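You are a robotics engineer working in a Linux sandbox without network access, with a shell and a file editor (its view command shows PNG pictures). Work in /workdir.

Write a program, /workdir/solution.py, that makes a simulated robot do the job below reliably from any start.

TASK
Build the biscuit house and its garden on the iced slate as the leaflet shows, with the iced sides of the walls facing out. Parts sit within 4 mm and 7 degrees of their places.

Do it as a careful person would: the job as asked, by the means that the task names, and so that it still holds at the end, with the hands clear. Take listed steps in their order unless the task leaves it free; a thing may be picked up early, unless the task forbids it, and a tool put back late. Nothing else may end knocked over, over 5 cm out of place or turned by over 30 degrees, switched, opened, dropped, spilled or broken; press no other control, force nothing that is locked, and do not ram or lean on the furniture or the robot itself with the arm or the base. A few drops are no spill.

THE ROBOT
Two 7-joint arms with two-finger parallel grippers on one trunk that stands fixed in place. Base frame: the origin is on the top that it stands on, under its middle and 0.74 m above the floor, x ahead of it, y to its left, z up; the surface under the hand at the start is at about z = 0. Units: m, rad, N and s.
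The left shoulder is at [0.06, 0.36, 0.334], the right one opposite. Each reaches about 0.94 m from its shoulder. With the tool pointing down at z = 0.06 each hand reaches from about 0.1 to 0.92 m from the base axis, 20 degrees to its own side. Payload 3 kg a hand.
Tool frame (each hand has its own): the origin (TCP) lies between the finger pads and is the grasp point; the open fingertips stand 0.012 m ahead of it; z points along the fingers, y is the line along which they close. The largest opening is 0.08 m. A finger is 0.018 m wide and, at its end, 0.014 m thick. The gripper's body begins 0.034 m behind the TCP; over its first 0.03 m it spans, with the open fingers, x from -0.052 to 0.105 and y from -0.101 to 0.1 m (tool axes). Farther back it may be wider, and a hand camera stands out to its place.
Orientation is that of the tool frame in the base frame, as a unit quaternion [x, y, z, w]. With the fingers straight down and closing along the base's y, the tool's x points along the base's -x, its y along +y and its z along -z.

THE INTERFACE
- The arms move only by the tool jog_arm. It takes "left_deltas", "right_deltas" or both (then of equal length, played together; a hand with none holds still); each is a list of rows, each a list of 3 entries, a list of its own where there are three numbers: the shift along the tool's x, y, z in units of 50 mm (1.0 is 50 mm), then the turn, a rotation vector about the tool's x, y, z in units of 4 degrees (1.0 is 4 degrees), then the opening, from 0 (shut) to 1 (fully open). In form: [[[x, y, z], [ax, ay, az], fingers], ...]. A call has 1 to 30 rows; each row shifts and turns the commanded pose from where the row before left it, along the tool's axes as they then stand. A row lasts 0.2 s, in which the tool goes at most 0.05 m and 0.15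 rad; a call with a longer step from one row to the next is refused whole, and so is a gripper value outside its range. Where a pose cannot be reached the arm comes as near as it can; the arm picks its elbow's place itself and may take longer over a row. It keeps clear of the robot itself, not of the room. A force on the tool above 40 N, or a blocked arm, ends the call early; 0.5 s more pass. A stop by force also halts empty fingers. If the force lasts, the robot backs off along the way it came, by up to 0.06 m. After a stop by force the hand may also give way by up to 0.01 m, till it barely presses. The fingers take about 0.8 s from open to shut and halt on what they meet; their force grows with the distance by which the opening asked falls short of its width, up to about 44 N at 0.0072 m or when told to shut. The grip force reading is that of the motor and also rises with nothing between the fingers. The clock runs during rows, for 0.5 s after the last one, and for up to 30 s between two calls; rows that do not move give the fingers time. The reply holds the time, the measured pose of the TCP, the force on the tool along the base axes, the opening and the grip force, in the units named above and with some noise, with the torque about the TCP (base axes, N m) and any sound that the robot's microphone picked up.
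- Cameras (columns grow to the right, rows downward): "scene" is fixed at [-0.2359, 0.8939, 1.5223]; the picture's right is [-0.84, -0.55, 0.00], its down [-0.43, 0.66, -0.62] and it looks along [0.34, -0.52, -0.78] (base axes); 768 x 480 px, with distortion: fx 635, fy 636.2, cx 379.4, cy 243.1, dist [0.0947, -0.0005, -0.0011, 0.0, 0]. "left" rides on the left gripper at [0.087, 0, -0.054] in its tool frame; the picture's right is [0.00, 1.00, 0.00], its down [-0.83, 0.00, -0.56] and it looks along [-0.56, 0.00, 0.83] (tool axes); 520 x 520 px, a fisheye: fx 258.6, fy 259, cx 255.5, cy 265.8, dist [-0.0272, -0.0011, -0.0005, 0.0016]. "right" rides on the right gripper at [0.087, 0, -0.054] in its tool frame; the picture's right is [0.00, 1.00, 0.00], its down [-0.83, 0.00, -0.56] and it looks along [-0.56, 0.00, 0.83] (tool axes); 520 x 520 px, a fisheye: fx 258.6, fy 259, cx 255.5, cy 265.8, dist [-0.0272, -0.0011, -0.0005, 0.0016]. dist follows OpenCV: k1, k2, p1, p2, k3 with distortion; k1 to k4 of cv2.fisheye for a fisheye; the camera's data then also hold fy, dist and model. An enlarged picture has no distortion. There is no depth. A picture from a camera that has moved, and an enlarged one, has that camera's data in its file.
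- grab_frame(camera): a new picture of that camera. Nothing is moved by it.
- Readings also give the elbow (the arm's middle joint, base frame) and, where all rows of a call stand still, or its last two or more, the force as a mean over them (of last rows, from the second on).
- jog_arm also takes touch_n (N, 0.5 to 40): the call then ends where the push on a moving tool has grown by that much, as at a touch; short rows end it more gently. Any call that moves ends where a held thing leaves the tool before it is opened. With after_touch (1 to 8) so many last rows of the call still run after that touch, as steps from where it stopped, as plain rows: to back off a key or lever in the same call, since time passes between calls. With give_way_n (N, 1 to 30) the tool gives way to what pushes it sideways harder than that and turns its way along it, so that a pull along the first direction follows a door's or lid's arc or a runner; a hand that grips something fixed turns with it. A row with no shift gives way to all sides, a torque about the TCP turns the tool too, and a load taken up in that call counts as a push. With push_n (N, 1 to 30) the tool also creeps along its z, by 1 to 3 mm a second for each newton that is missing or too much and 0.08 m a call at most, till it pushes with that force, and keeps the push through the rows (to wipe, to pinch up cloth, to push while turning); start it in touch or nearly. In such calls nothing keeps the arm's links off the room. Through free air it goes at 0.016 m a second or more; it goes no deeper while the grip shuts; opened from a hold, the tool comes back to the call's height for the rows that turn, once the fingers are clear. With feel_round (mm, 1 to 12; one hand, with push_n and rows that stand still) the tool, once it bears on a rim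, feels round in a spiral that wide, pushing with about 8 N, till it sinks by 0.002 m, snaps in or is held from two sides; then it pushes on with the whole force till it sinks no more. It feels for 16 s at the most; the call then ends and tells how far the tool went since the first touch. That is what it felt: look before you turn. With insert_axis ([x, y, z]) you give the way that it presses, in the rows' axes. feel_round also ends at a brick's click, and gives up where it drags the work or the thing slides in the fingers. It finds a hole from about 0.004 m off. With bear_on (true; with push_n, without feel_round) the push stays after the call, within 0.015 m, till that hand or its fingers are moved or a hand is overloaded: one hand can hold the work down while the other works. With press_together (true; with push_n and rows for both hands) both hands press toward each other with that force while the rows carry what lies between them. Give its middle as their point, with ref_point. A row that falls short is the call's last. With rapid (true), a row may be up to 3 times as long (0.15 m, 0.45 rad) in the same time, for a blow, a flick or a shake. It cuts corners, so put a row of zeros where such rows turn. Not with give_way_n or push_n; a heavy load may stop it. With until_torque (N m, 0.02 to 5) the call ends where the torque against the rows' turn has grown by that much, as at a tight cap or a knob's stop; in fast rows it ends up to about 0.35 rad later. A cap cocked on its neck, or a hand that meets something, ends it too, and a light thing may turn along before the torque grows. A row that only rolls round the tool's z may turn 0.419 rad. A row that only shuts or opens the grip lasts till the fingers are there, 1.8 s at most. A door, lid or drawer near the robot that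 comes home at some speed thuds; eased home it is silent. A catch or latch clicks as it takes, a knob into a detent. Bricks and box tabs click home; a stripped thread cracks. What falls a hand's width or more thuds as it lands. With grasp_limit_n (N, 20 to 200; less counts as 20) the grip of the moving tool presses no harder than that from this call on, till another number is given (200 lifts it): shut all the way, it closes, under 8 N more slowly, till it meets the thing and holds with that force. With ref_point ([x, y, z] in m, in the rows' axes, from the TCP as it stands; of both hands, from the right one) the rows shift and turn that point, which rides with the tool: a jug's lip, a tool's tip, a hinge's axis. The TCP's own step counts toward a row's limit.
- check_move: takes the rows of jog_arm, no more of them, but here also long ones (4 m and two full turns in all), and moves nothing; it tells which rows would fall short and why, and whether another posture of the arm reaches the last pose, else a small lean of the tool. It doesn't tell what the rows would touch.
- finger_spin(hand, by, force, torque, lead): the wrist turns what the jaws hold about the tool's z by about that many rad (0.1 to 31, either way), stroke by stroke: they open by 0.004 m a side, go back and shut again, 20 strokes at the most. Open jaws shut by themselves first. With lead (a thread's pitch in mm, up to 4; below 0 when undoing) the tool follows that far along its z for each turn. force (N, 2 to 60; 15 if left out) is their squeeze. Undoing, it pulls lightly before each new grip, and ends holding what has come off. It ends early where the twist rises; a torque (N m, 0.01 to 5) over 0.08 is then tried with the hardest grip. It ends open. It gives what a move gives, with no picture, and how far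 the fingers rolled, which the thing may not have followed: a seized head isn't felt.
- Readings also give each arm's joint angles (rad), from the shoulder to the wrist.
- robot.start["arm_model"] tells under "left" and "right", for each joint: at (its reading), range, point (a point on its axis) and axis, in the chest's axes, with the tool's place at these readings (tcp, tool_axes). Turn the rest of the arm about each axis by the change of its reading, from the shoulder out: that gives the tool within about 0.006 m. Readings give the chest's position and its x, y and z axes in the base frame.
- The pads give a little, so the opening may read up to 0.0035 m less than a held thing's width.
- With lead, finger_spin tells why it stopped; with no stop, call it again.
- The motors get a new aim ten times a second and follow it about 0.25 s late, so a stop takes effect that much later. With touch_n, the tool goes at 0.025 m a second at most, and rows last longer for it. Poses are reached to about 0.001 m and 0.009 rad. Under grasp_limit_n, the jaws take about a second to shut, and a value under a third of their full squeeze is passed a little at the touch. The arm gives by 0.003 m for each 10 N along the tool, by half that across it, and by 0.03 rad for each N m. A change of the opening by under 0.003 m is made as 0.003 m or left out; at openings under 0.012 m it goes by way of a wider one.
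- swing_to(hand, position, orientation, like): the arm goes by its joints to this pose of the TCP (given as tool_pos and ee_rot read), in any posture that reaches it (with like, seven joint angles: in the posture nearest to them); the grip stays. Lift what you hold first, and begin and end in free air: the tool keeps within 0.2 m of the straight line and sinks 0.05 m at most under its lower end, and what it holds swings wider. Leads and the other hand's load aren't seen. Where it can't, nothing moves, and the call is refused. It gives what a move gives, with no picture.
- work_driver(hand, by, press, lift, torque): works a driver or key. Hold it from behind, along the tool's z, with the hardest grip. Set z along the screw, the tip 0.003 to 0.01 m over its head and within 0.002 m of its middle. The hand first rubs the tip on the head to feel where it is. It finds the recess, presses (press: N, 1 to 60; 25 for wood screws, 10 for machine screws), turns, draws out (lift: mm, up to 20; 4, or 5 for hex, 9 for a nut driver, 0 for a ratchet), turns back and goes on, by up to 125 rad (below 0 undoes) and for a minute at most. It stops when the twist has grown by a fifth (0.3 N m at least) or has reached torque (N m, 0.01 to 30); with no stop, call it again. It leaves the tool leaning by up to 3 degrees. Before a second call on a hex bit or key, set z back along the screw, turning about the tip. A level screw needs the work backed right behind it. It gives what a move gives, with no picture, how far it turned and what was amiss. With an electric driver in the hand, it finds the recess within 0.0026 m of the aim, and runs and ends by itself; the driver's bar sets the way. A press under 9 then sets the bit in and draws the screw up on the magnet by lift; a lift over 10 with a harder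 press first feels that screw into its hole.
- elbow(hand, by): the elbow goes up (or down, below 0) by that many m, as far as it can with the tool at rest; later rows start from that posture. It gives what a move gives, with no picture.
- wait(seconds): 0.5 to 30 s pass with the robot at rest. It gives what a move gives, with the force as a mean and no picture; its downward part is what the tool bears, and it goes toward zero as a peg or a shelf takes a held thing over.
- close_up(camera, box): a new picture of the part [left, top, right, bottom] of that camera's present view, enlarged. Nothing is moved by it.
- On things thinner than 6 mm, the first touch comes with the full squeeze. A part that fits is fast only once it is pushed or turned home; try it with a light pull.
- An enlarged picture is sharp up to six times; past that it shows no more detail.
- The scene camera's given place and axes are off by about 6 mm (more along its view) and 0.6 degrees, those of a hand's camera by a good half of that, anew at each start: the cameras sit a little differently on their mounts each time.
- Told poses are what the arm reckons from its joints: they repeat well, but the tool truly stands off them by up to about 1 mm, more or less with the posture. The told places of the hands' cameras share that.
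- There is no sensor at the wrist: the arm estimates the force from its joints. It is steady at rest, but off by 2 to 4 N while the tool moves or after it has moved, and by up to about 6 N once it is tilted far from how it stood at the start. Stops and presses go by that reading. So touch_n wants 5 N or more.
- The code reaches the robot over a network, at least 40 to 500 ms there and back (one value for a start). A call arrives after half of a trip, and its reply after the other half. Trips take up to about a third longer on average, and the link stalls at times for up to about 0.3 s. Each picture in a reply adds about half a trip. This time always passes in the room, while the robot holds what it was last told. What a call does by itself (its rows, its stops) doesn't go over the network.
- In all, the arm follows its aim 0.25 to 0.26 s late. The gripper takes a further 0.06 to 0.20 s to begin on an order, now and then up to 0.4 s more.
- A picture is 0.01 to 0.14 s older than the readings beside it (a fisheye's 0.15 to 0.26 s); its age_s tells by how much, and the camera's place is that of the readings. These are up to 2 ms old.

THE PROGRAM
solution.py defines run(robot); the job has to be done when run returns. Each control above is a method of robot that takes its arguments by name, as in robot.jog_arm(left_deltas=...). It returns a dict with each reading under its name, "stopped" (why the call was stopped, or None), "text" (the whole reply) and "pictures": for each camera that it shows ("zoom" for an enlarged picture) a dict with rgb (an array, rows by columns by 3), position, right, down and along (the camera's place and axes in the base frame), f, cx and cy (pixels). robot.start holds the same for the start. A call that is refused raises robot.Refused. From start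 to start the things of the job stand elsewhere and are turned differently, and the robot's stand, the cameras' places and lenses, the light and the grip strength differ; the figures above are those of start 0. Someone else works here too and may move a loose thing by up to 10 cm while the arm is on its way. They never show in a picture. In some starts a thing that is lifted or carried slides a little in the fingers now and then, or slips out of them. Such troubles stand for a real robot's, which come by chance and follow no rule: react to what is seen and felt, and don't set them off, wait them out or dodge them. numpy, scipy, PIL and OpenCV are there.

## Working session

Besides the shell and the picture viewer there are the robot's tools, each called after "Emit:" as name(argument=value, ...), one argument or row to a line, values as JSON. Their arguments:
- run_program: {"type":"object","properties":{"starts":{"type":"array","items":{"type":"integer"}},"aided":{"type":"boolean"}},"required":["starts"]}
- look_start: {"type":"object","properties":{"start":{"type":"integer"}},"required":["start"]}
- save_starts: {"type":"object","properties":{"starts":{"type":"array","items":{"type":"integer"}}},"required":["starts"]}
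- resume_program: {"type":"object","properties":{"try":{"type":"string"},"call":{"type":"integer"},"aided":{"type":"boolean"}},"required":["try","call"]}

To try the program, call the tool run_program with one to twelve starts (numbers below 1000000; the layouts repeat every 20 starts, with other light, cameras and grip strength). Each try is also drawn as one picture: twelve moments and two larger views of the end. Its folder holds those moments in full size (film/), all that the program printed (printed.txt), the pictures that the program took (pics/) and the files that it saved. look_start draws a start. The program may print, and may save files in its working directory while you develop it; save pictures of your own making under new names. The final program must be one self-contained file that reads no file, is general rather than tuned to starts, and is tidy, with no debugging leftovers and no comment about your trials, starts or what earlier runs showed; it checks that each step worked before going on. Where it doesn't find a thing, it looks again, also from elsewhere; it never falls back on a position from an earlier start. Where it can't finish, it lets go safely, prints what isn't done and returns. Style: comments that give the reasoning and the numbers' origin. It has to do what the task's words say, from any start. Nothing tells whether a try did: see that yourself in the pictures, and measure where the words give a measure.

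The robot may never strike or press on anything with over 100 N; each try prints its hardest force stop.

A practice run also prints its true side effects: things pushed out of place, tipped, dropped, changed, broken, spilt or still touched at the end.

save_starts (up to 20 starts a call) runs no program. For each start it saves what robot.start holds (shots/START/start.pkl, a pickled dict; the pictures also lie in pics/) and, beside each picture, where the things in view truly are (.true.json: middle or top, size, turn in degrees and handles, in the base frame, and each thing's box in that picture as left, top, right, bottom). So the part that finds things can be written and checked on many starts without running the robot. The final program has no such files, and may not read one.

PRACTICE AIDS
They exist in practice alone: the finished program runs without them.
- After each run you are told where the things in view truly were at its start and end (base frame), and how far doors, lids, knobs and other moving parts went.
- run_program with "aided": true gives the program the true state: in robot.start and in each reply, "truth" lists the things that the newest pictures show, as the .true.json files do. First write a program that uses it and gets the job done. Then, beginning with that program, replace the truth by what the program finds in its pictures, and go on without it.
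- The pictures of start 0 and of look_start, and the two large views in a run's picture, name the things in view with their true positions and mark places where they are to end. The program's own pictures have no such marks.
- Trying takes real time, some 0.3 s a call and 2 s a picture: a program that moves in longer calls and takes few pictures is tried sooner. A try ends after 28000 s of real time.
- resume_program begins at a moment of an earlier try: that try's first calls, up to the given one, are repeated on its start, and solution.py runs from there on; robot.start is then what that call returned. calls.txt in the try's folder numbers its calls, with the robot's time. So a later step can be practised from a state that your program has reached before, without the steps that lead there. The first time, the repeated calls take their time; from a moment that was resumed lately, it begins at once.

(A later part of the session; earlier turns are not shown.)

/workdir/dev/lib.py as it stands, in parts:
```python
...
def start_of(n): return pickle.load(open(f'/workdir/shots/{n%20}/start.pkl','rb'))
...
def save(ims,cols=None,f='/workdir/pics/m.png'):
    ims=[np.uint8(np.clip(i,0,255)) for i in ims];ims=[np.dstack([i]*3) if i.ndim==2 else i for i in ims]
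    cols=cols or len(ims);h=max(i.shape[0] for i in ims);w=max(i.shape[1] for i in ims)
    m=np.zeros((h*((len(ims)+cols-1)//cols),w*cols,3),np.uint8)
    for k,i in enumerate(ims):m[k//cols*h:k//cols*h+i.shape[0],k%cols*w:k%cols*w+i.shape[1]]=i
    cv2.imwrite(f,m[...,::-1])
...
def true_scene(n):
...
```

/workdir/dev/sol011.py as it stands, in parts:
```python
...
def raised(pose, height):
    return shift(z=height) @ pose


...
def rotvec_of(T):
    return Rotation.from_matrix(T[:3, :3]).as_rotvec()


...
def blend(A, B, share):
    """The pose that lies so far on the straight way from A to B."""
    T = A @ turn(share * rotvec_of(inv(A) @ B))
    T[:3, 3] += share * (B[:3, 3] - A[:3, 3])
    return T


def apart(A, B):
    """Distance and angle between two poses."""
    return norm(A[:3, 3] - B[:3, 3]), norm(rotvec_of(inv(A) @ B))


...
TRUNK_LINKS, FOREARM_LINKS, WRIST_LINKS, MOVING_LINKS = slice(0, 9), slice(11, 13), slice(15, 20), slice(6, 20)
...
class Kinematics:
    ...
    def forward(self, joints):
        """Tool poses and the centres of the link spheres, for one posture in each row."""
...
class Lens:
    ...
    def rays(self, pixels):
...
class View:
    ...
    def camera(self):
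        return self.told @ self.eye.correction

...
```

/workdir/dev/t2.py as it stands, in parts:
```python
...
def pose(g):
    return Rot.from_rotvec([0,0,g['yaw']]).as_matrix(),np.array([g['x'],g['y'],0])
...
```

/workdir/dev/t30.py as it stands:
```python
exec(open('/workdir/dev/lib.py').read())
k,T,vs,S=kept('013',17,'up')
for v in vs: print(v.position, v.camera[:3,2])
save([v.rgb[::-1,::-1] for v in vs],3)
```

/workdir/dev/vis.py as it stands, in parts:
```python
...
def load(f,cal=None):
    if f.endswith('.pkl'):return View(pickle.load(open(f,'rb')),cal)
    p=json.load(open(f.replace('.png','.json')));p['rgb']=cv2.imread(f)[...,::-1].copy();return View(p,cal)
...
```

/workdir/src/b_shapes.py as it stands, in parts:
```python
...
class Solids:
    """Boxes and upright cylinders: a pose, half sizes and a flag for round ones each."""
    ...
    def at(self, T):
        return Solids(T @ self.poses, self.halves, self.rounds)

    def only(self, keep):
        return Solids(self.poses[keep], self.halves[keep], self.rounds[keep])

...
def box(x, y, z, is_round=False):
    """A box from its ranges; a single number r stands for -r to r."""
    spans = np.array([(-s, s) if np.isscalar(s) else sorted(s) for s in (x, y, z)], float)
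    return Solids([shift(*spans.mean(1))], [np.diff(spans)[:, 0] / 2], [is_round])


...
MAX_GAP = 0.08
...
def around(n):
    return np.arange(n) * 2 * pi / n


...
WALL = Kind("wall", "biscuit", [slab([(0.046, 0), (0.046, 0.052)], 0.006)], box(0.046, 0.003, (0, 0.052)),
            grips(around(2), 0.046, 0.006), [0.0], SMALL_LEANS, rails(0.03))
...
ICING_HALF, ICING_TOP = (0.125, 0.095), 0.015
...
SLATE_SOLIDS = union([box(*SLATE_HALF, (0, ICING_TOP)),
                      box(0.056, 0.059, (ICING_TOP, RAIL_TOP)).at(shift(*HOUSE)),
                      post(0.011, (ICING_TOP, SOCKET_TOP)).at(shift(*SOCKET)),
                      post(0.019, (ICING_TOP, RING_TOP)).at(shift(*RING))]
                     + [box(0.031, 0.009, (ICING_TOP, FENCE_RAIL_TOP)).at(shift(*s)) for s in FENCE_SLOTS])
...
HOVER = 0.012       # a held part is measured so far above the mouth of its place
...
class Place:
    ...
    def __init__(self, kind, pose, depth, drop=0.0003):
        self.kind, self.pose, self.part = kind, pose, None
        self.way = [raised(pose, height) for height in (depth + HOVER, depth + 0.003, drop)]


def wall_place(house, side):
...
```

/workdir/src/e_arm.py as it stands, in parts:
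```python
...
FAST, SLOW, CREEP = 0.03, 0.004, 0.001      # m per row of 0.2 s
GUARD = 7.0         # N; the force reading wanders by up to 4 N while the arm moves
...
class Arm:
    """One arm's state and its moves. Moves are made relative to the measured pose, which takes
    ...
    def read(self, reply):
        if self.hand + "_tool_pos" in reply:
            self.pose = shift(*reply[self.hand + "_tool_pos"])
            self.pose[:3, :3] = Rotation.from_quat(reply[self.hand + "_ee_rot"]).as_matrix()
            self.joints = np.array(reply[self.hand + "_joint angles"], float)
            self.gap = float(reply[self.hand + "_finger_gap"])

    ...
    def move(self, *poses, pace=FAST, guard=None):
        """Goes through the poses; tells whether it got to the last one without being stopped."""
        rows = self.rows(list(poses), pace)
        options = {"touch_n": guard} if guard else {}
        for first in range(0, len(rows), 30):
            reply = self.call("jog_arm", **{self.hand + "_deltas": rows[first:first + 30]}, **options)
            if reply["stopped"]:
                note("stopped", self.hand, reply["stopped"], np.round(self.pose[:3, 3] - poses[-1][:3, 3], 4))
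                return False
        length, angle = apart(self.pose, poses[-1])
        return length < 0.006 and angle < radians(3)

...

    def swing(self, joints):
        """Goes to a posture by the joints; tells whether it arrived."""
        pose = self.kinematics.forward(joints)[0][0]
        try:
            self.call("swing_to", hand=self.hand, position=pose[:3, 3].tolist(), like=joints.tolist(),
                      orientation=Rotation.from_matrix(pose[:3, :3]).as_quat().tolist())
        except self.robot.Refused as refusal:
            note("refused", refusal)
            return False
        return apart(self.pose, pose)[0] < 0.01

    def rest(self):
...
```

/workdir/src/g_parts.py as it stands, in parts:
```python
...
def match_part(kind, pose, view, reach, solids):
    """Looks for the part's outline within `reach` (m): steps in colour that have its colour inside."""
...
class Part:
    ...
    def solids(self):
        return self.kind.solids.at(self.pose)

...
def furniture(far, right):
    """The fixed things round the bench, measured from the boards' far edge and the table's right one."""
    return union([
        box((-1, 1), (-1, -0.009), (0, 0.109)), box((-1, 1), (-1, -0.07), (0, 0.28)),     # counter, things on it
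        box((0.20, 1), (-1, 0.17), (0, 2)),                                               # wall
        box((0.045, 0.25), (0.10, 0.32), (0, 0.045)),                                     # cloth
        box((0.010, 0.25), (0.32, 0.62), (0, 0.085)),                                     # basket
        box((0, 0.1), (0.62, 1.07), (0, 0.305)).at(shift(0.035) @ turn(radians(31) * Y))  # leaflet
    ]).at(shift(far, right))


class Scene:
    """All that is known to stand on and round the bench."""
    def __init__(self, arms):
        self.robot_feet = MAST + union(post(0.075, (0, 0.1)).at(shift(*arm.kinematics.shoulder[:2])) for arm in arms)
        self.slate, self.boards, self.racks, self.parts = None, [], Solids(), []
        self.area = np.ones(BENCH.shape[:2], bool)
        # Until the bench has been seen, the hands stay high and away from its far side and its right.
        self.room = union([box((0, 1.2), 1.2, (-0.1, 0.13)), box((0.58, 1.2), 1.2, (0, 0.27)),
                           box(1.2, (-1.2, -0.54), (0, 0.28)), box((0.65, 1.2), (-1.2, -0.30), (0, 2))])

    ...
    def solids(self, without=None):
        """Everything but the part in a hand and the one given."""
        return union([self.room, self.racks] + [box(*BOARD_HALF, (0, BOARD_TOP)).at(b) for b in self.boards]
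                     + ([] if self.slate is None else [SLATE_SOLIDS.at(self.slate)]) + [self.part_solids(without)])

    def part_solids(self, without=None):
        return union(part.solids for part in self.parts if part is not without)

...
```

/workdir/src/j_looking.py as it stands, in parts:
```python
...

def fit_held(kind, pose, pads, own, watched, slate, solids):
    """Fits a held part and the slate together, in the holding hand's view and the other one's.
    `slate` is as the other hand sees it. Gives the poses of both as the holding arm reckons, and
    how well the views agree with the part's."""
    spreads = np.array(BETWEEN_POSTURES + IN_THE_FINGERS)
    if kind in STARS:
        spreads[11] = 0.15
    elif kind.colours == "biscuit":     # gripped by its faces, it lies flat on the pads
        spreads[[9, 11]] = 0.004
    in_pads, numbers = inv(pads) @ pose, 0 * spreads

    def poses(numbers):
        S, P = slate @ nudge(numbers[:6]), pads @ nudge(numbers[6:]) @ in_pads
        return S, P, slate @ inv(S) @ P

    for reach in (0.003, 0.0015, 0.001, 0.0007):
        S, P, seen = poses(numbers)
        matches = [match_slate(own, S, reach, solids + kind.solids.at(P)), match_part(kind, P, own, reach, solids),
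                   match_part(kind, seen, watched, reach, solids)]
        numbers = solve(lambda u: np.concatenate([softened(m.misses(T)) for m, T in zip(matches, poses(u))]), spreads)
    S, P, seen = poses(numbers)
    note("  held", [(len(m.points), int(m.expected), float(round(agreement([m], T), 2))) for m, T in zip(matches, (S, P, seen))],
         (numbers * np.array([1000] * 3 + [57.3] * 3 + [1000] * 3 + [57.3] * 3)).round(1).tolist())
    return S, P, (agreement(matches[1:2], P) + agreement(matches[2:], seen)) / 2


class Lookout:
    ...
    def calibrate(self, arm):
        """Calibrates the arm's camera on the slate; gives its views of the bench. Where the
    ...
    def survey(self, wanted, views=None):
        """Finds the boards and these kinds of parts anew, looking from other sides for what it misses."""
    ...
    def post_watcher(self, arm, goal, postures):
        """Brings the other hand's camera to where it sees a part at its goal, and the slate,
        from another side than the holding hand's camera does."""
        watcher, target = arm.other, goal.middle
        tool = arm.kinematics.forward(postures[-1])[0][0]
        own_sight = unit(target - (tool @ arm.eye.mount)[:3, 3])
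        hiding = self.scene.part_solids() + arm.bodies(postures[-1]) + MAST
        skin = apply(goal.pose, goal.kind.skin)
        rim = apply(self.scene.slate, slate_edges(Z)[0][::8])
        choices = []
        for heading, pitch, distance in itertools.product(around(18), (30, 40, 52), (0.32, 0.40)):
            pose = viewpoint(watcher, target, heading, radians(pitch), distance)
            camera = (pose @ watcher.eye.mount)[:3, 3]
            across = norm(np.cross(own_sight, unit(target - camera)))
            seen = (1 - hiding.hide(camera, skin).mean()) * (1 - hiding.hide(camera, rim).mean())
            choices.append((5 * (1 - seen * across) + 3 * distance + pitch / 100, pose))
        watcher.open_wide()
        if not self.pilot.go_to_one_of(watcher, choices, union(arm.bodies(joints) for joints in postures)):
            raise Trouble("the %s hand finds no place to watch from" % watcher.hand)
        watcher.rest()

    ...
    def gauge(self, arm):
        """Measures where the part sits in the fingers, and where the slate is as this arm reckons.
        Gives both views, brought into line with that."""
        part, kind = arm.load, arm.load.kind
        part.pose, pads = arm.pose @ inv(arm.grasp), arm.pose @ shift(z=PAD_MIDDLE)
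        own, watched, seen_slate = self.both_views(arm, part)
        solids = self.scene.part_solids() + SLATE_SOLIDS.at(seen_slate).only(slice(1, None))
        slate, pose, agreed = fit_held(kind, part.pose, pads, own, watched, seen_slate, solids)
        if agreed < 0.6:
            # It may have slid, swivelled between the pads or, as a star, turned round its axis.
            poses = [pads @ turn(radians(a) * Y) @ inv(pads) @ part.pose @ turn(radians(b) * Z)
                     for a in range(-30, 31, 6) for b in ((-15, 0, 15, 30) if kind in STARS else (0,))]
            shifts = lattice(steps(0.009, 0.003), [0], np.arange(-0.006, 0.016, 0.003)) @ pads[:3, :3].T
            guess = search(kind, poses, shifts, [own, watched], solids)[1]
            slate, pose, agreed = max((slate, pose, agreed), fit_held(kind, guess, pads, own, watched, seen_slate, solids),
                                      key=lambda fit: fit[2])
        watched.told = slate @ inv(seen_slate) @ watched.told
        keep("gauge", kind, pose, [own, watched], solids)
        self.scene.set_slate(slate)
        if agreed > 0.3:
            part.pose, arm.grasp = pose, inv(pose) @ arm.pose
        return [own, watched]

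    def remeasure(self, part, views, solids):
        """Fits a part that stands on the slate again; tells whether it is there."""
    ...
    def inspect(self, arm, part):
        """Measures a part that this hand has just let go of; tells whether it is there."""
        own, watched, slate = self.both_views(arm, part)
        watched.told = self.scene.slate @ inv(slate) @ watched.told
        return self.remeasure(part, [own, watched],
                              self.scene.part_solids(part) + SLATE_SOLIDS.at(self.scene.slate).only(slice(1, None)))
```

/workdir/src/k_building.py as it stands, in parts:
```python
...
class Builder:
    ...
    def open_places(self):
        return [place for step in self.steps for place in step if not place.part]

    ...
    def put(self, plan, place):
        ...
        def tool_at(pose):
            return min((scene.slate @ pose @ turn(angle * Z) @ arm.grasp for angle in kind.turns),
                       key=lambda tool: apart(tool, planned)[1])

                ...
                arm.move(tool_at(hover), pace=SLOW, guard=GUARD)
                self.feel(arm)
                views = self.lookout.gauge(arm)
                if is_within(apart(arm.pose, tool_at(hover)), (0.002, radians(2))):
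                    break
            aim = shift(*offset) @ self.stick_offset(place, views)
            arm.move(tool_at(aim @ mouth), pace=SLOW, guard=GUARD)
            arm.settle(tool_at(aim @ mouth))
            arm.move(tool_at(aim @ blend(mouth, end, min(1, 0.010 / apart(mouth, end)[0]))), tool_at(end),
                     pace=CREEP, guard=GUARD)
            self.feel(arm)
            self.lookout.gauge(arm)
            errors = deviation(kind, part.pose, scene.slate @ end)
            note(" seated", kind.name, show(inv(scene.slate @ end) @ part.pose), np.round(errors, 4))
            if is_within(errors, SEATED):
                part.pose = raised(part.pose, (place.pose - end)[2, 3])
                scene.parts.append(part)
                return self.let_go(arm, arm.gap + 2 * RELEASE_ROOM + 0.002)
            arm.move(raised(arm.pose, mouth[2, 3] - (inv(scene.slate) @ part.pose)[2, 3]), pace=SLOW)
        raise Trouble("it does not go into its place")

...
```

View /workdir/pics/m.png

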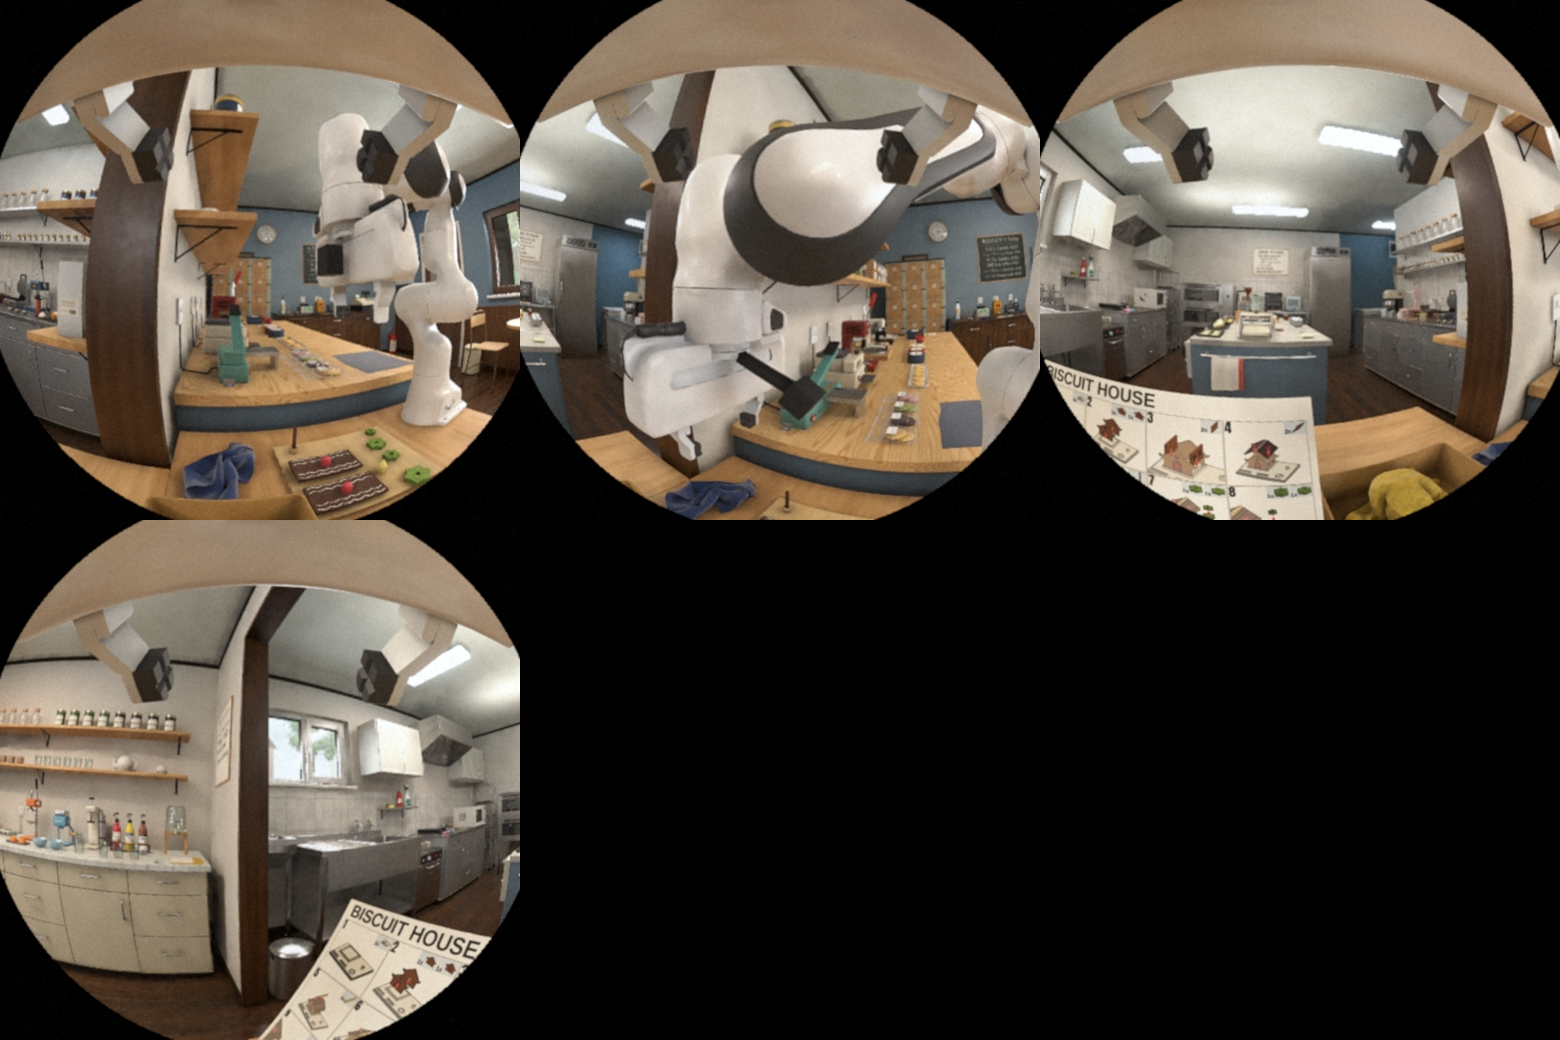

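```bash
cd /workdir; cat >> dev/t30.py <<'E'
def ray(v,px):
    d=v.lens.rays(519-np.array(px,float))@v.camera[:3,:3].T;return v.position,d
for nm,px in dict(front=(256,213),wall=(175,212),brk=(175,262),upfront=(259,113),counterwall=(174,393),tablewall=(168,468)).items():
    o,d=ray(vs[0],px);print(nm,[(o+d*(y-o[1])/d[1]).round(3).tolist() for y in(-.5,-.55,-.6,-.65)])
k=Kinematics('right',start_of(3));t,s=k.forward(np.array([-0.133, -0.304, -0.089, 2.238, -0.131, 1.185, 0.145]));print(s[0][WRIST_LINKS])
sc=true_scene(3);print([b[:3,3] for b in sc.boards])
for n in range(20):
    sc=true_scene(n);s=start_of(n);print(n,round(max(b[0,3] for b in sc.boards)+.14,3),np.round(s['right_tool_pos'],2),np.round(s['left_tool_pos'],2))
a=vs[0].rgb[::-1,::-1][60:330,130:330];b=vs[2].rgb[::-1,::-1][60:330,320:520]
save([cv2.resize(i,None,fx=3,fy=3,interpolation=cv2.INTER_CUBIC) for i in (a,b)])
E
python dev/t30.py
```

```text
[0.6148 0.1338 0.365 ] [-0.1699 -0.9728  0.1576]
[0.2579 0.0235 0.4955] [ 0.4945 -0.8549  0.1569]
[0.3669 0.2149 0.3951] [ 0.9721 -0.1732  0.1582]
[0.4206 0.2709 0.3952] [0.3395 0.9268 0.1604]
front [[0.525, -0.5, 0.573], [0.518, -0.55, 0.589], [0.511, -0.6, 0.606], [0.504, -0.65, 0.622]]
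wall [[0.736, -0.5, 0.568], [0.745, -0.55, 0.584], [0.755, -0.6, 0.6], [0.764, -0.65, 0.616]]
brk [[0.726, -0.5, 0.439], [0.735, -0.55, 0.445], [0.744, -0.6, 0.451], [0.753, -0.65, 0.457]]
upfront [[0.521, -0.5, 0.91], [0.514, -0.55, 0.952], [0.506, -0.6, 0.995], [0.499, -0.65, 1.038]]
counterwall [[0.735, -0.5, 0.102], [0.744, -0.55, 0.082], [0.753, -0.6, 0.061], [0.763, -0.65, 0.04]]
tablewall [[0.783, -0.5, -0.166], [0.796, -0.55, -0.208], [0.809, -0.6, -0.25], [0.822, -0.65, -0.292]]
[[ 0.4342 -0.3789  0.5937]
 [ 0.4105 -0.5163  0.6071]
 [ 0.4223 -0.4476  0.6004]
 [ 0.509  -0.4605  0.622 ]
 [ 0.5092 -0.4673  0.5524]]
[array([0.3552, 0.3443, 0.    ]), array([ 0.36, -0.25,  0.  ])]
0 0.5 [ 0.45 -0.44  0.31] [0.62 0.05 0.28]
1 0.5 [ 0.47 -0.38  0.27] [0.55 0.04 0.25]
2 0.5 [ 0.44 -0.36  0.27] [0.48 0.02 0.25]
3 0.5 [ 0.61 -0.16  0.34] [0.56 0.21 0.29]
4 0.5 [ 0.51 -0.13  0.25] [0.59 0.23 0.28]
5 0.5 [ 0.51 -0.44  0.34] [0.55 0.07 0.31]
6 0.5 [ 0.6  -0.15  0.24] [0.62 0.26 0.29]
7 0.5 [ 0.63 -0.29  0.25] [0.51 0.3  0.33]
8 0.5 [ 0.53 -0.24  0.25] [0.54 0.26 0.25]
9 0.499 [ 0.6  -0.21  0.33] [0.52 0.18 0.34]
10 0.5 [ 0.61 -0.28  0.34] [0.61 0.33 0.3 ]
11 0.5 [ 0.37 -0.38  0.28] [0.64 0.04 0.27]
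12 0.5 [ 0.51 -0.43  0.25] [0.54 0.03 0.34]
13 0.5 [ 0.6  -0.27  0.31] [0.5  0.24 0.34]
14 0.5 [ 0.6  -0.14  0.32] [0.59 0.3  0.34]
15 0.5 [ 0.5  -0.24  0.3 ] [0.58 0.12 0.33]
16 0.5 [ 0.65 -0.22  0.31] [0.54 0.22 0.34]
17 0.45 [ 0.55 -0.36  0.35] [0.56 0.06 0.3 ]
18 0.5 [ 0.58 -0.25  0.33] [0.55 0.23 0.31]
19 0.495 [ 0.47 -0.25  0.35] [0.53 0.16 0.28]
```

View /workdir/pics/m.png

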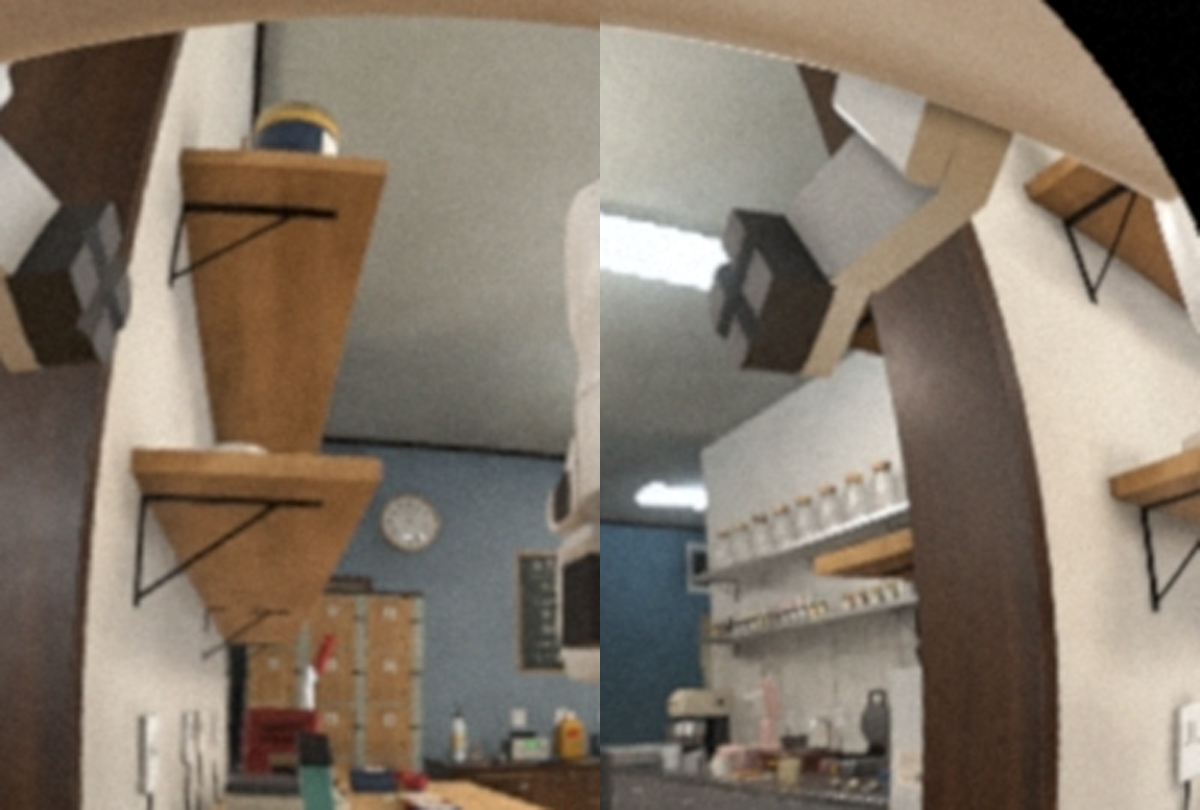

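```bash
cd /workdir; cat >> dev/t30.py <<'E'
o1,d1=ray(vs[0],(175,212));o2,d2=ray(vs[2],(490,221))
t=np.linalg.lstsq(np.c_[d1,-d2],o2-o1,rcond=None)[0];print('tri',o1+t[0]*d1,o2+t[1]*d2)
E
python dev/t30.py | tail -1
python - <<'E'
import re
def sub(f,a,b):
    s=open(f).read();assert s.count(a)==1,(f,a,s.count(a));open(f,'w').write(s.replace(a,b))
sub('src/g_parts.py','''        box((0.20, 1), (-1, 0.17), (0, 2)),                                               # wall
''','''        box((0.20, 1), (-1, 0.17), (0, 2)),                                               # wall
        box((0, 1), (-1, 0), (0.54, 2)), box((0.06, 1), (-1, -0.05), (0.42, 2)),          # shelves, brackets
''')
sub('src/g_parts.py','''box((0.65, 1.2), (-1.2, -0.30), (0, 2))])''','''box((0.65, 1.2), (-1.2, -0.30), (0, 2)),
                           box((0.45, 1.2), (-1.2, -0.50), (0.54, 2))])''')
sub('src/j_looking.py','''itertools.product(around(18), (30, 40, 52), (0.32, 0.40))''','''itertools.product(around(18), (30, 40, 52), (0.32, 0.40, 0.50, 0.62))''')
sub('src/j_looking.py','''    in_pads, numbers = inv(pads) @ pose, 0 * spreads
''','''    in_pads, numbers = inv(pads) @ pose, 0 * spreads
    hiding = solids + slate_rims(slate)
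''')
sub('src/j_looking.py','''match_part(kind, P, own, reach, solids),
                   match_part(kind, seen, watched, reach, solids)]''','''match_part(kind, P, own, reach, hiding),
                   match_part(kind, seen, watched, reach, hiding)]''')
sub('src/j_looking.py','''        solids = self.scene.part_solids() + SLATE_SOLIDS.at(seen_slate).only(slice(1, None))
''','''        solids = self.scene.part_solids()
''')
sub('src/j_looking.py','''[own, watched], solids)[1]''','''[own, watched], solids + slate_rims(seen_slate))[1]''')
sub('src/j_looking.py','''keep("gauge", kind, pose, [own, watched], solids)''','''keep("gauge", kind, pose, [own, watched], solids + slate_rims(slate))''')
sub('src/j_looking.py','''        return self.remeasure(part, [own, watched],
                              self.scene.part_solids(part) + SLATE_SOLIDS.at(self.scene.slate).only(slice(1, None)))''','''        return self.remeasure(part, [own, watched], self.scene.part_solids(part) + slate_rims(self.scene.slate))''')
sub('src/j_looking.py','''def fit_held(''','''def slate_rims(slate):
    """The piped rims of grooves and sockets, which hide the foot of a part."""
    return SLATE_SOLIDS.at(slate).only(slice(1, None))


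def fit_held(''')
sub('src/e_arm.py','''        pose = self.kinematics.forward(joints)[0][0]
        try:
            self.call(''','''        pose, before = self.kinematics.forward(joints)[0][0], self.joints
        try:
            reply = self.call(''')
sub('src/e_arm.py','''orientation=Rotation.from_matrix(pose[:3, :3]).as_quat().tolist())''','''        orientation=Rotation.from_matrix(pose[:3, :3]).as_quat().tolist())''')
sub('src/e_arm.py','''        return apart(self.pose, pose)[0] < 0.01
''','''        if reply["stopped"]:
            back = np.clip(before - self.joints, -0.08, 0.08)
            self.move(self.kinematics.forward(self.joints + back)[0][0])
        return apart(self.pose, pose)[0] < 0.01
''')
sub('src/e_arm.py','''    def swing(self, joints):''','''    def feel_in(self):
        """Presses a jammed part down in a spiral of 2 mm, until it finds its slot and is home."""
        still = [[0, 0, 0], [0, 0, 0], self.opening / MAX_GAP]
        reply = self.call("jog_arm", **{self.hand + "_deltas": [still] * 2}, push_n=6, feel_round=2,
                          insert_axis=(-self.pose[2, :3]).tolist())
        note("  felt", reply["text"].splitlines()[-2:])

    def swing(self, joints):''')
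sub('src/k_building.py','''            arm.move(tool_at(aim @ blend(mouth, end, min(1, 0.010 / apart(mouth, end)[0]))), tool_at(end),
                     pace=CREEP, guard=GUARD)
''','''            arm.move(tool_at(aim @ blend(mouth, end, min(1, 0.010 / apart(mouth, end)[0]))), tool_at(end),
                     pace=CREEP, guard=GUARD)
            if place.is_slot and arm.pose[2, 3] > tool_at(end)[2, 3] + 0.003:
                arm.feel_in()
''')
sub('src/b_shapes.py','''        self.way = [raised(pose, height) for height in (depth + HOVER, depth + 0.003, drop)]
''','''        self.way = [raised(pose, height) for height in (depth + HOVER, depth + 0.003, drop)]
        self.is_slot = abs(pose[2, 3] - ICING_TOP) < 1e-6
''')
E
cat > dev/hooks.py <<'E'


# ---- development hooks
import pickle,time,traceback,os
np.set_printoptions(precision=4,suppress=True,linewidth=200)
LOG=open('log.txt','w');CALLS=[0];T0=time.time();CLOCK=[0]
os.makedirs('k',exist_ok=True)
def note(*w): print('%4d'%CALLS[0],*w,file=LOG,flush=True)
def show(T): return '['+' '.join('%.1f'%v for v in np.r_[T[:3,3]*1000,np.degrees(rotvec_of(T))])+']'
def freeze(v): return {k:x for k,x in v.__dict__.items() if k not in('open_pixels','colour_odds')}|{'lens':v.lens.__dict__,'eye':{k:x for k,x in v.eye.__dict__.items() if k!='lens'},'robot_bodies':v.robot_bodies.__dict__,'rgb':cv2.imencode('.png',v.rgb)[1]}
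def keep(tag,kind,pose,views,solids):
    pickle.dump((tag,kind.name,pose,[freeze(v) for v in views],solids.__dict__),open('k/%04d_%s_%s.pkl'%(CALLS[0],tag,kind.name.replace(' ','')),'wb'))
TRACE=open('trace.txt','w')
USUAL=('clock','left_','right_','chest','stops so far')
_call=Arm.call
def call(self,control,**a):
    CALLS[0]+=1
    r=_call(self,control,**a)
    CLOCK[0]=r.get('clock',CLOCK[0])
    odd=[l for l in r['text'].splitlines() if not l.startswith(USUAL)]
    print(CALLS[0],CLOCK[0],round(time.time()-T0),control,self.hand,show(self.pose),self.joints,a.get('like') and np.array(a['like']),self.gap,r.get(self.hand+'_ft_force'),odd if control not in('close_up','grab_frame') else '',file=TRACE,flush=True)
    if control not in('close_up','grab_frame','check_move') and odd: note('   !!',control,self.hand,' | '.join(odd)[:330],'F',r.get(self.hand+'_ft_force'),'gap',self.gap)
    return r
Arm.call=call
_read=Scene.read_bench
def read_bench(self,views):
    keep('survey',WALL,self.slate,views,self.part_solids());_read(self,views)
Scene.read_bench=read_bench
def all_places(b): return [p for s in b.steps for p in s]
def dump_state(b):
    s=b.scene;P=all_places(b)
    pickle.dump(dict(eyes=[(a.eye.correction,a.eye.white) for a in b.arms],slate=s.slate,boards=s.boards,racks=s.racks.__dict__,room=s.room.__dict__,area=s.area,joints=[a.joints for a in b.arms],
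        parts=[(p.kind.name,p.pose,P.index(p.place) if p.place in P else None) for p in s.parts],done=[p.part is not None for p in P]),open('k/%04d_state.pkl'%CALLS[0],'wb'))
def load_state(b,f):
    d=pickle.load(open(f,'rb'));s=b.scene;P=all_places(b);K={p.kind.name:p.kind for p in P}
    for a,e in zip(b.arms,d['eyes']):a.eye.correction,a.eye.white=e
    s.slate,s.boards,s.area=d['slate'],d['boards'],d['area'];s.racks=Solids();s.racks.__dict__.update(d['racks']);s.room=Solids();s.room.__dict__.update(d['room'])
    s.parts=[]
    for p,x in zip(P,d['done']):p.part=x or None
    for n,T,i in d['parts']:
        p=Part(K[n],T);s.parts.append(p)
        if i is not None:p.place=P[i];P[i].part=p
    return d
_fill=Builder.fill
def fill(self,place):
    dump_state(self);note('== FILL',place.kind.name,'clock',CLOCK[0],'real',round(time.time()-T0));return _fill(self,place)
Builder.fill=fill
def layout(robot):
    return min(range(20),key=lambda n:norm(np.subtract(pickle.load(open('/workdir/shots/%d/start.pkl'%n,'rb'))['left_tool_pos'],robot.start['left_tool_pos'])))
_run=run
def run(robot):
    note('cwd',os.getcwd())
    try:_run(robot)
    except Exception: note(traceback.format_exc());print(traceback.format_exc()[-600:])
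    note('END real',round(time.time()-T0),'cpu',round(time.process_time()))
E
cat > dev/skip.py <<'E'
_build=Builder.build
def build(self):
    n=layout(self.arms[0].robot);note('layout',n)
    views=[view for arm in self.arms for view in self.lookout.calibrate(arm)]
    self.lookout.survey([place.kind for place in self.open_places()],views)
    P=all_places(self)
    first={4:7,6:13,10:7}.get(n,0)
    for p in P[first:]+P[7:first]:
        try:self.fill(p)
        except Trouble as t:
            note('GAVE UP',t)
            if any(a.load for a in self.arms):return
Builder.build=build
E
sh dev/mk.sh dev/skip.py
```

```text
tri [ 0.7355 -0.4987  0.5673] [ 0.7349 -0.4996  0.5649]
```

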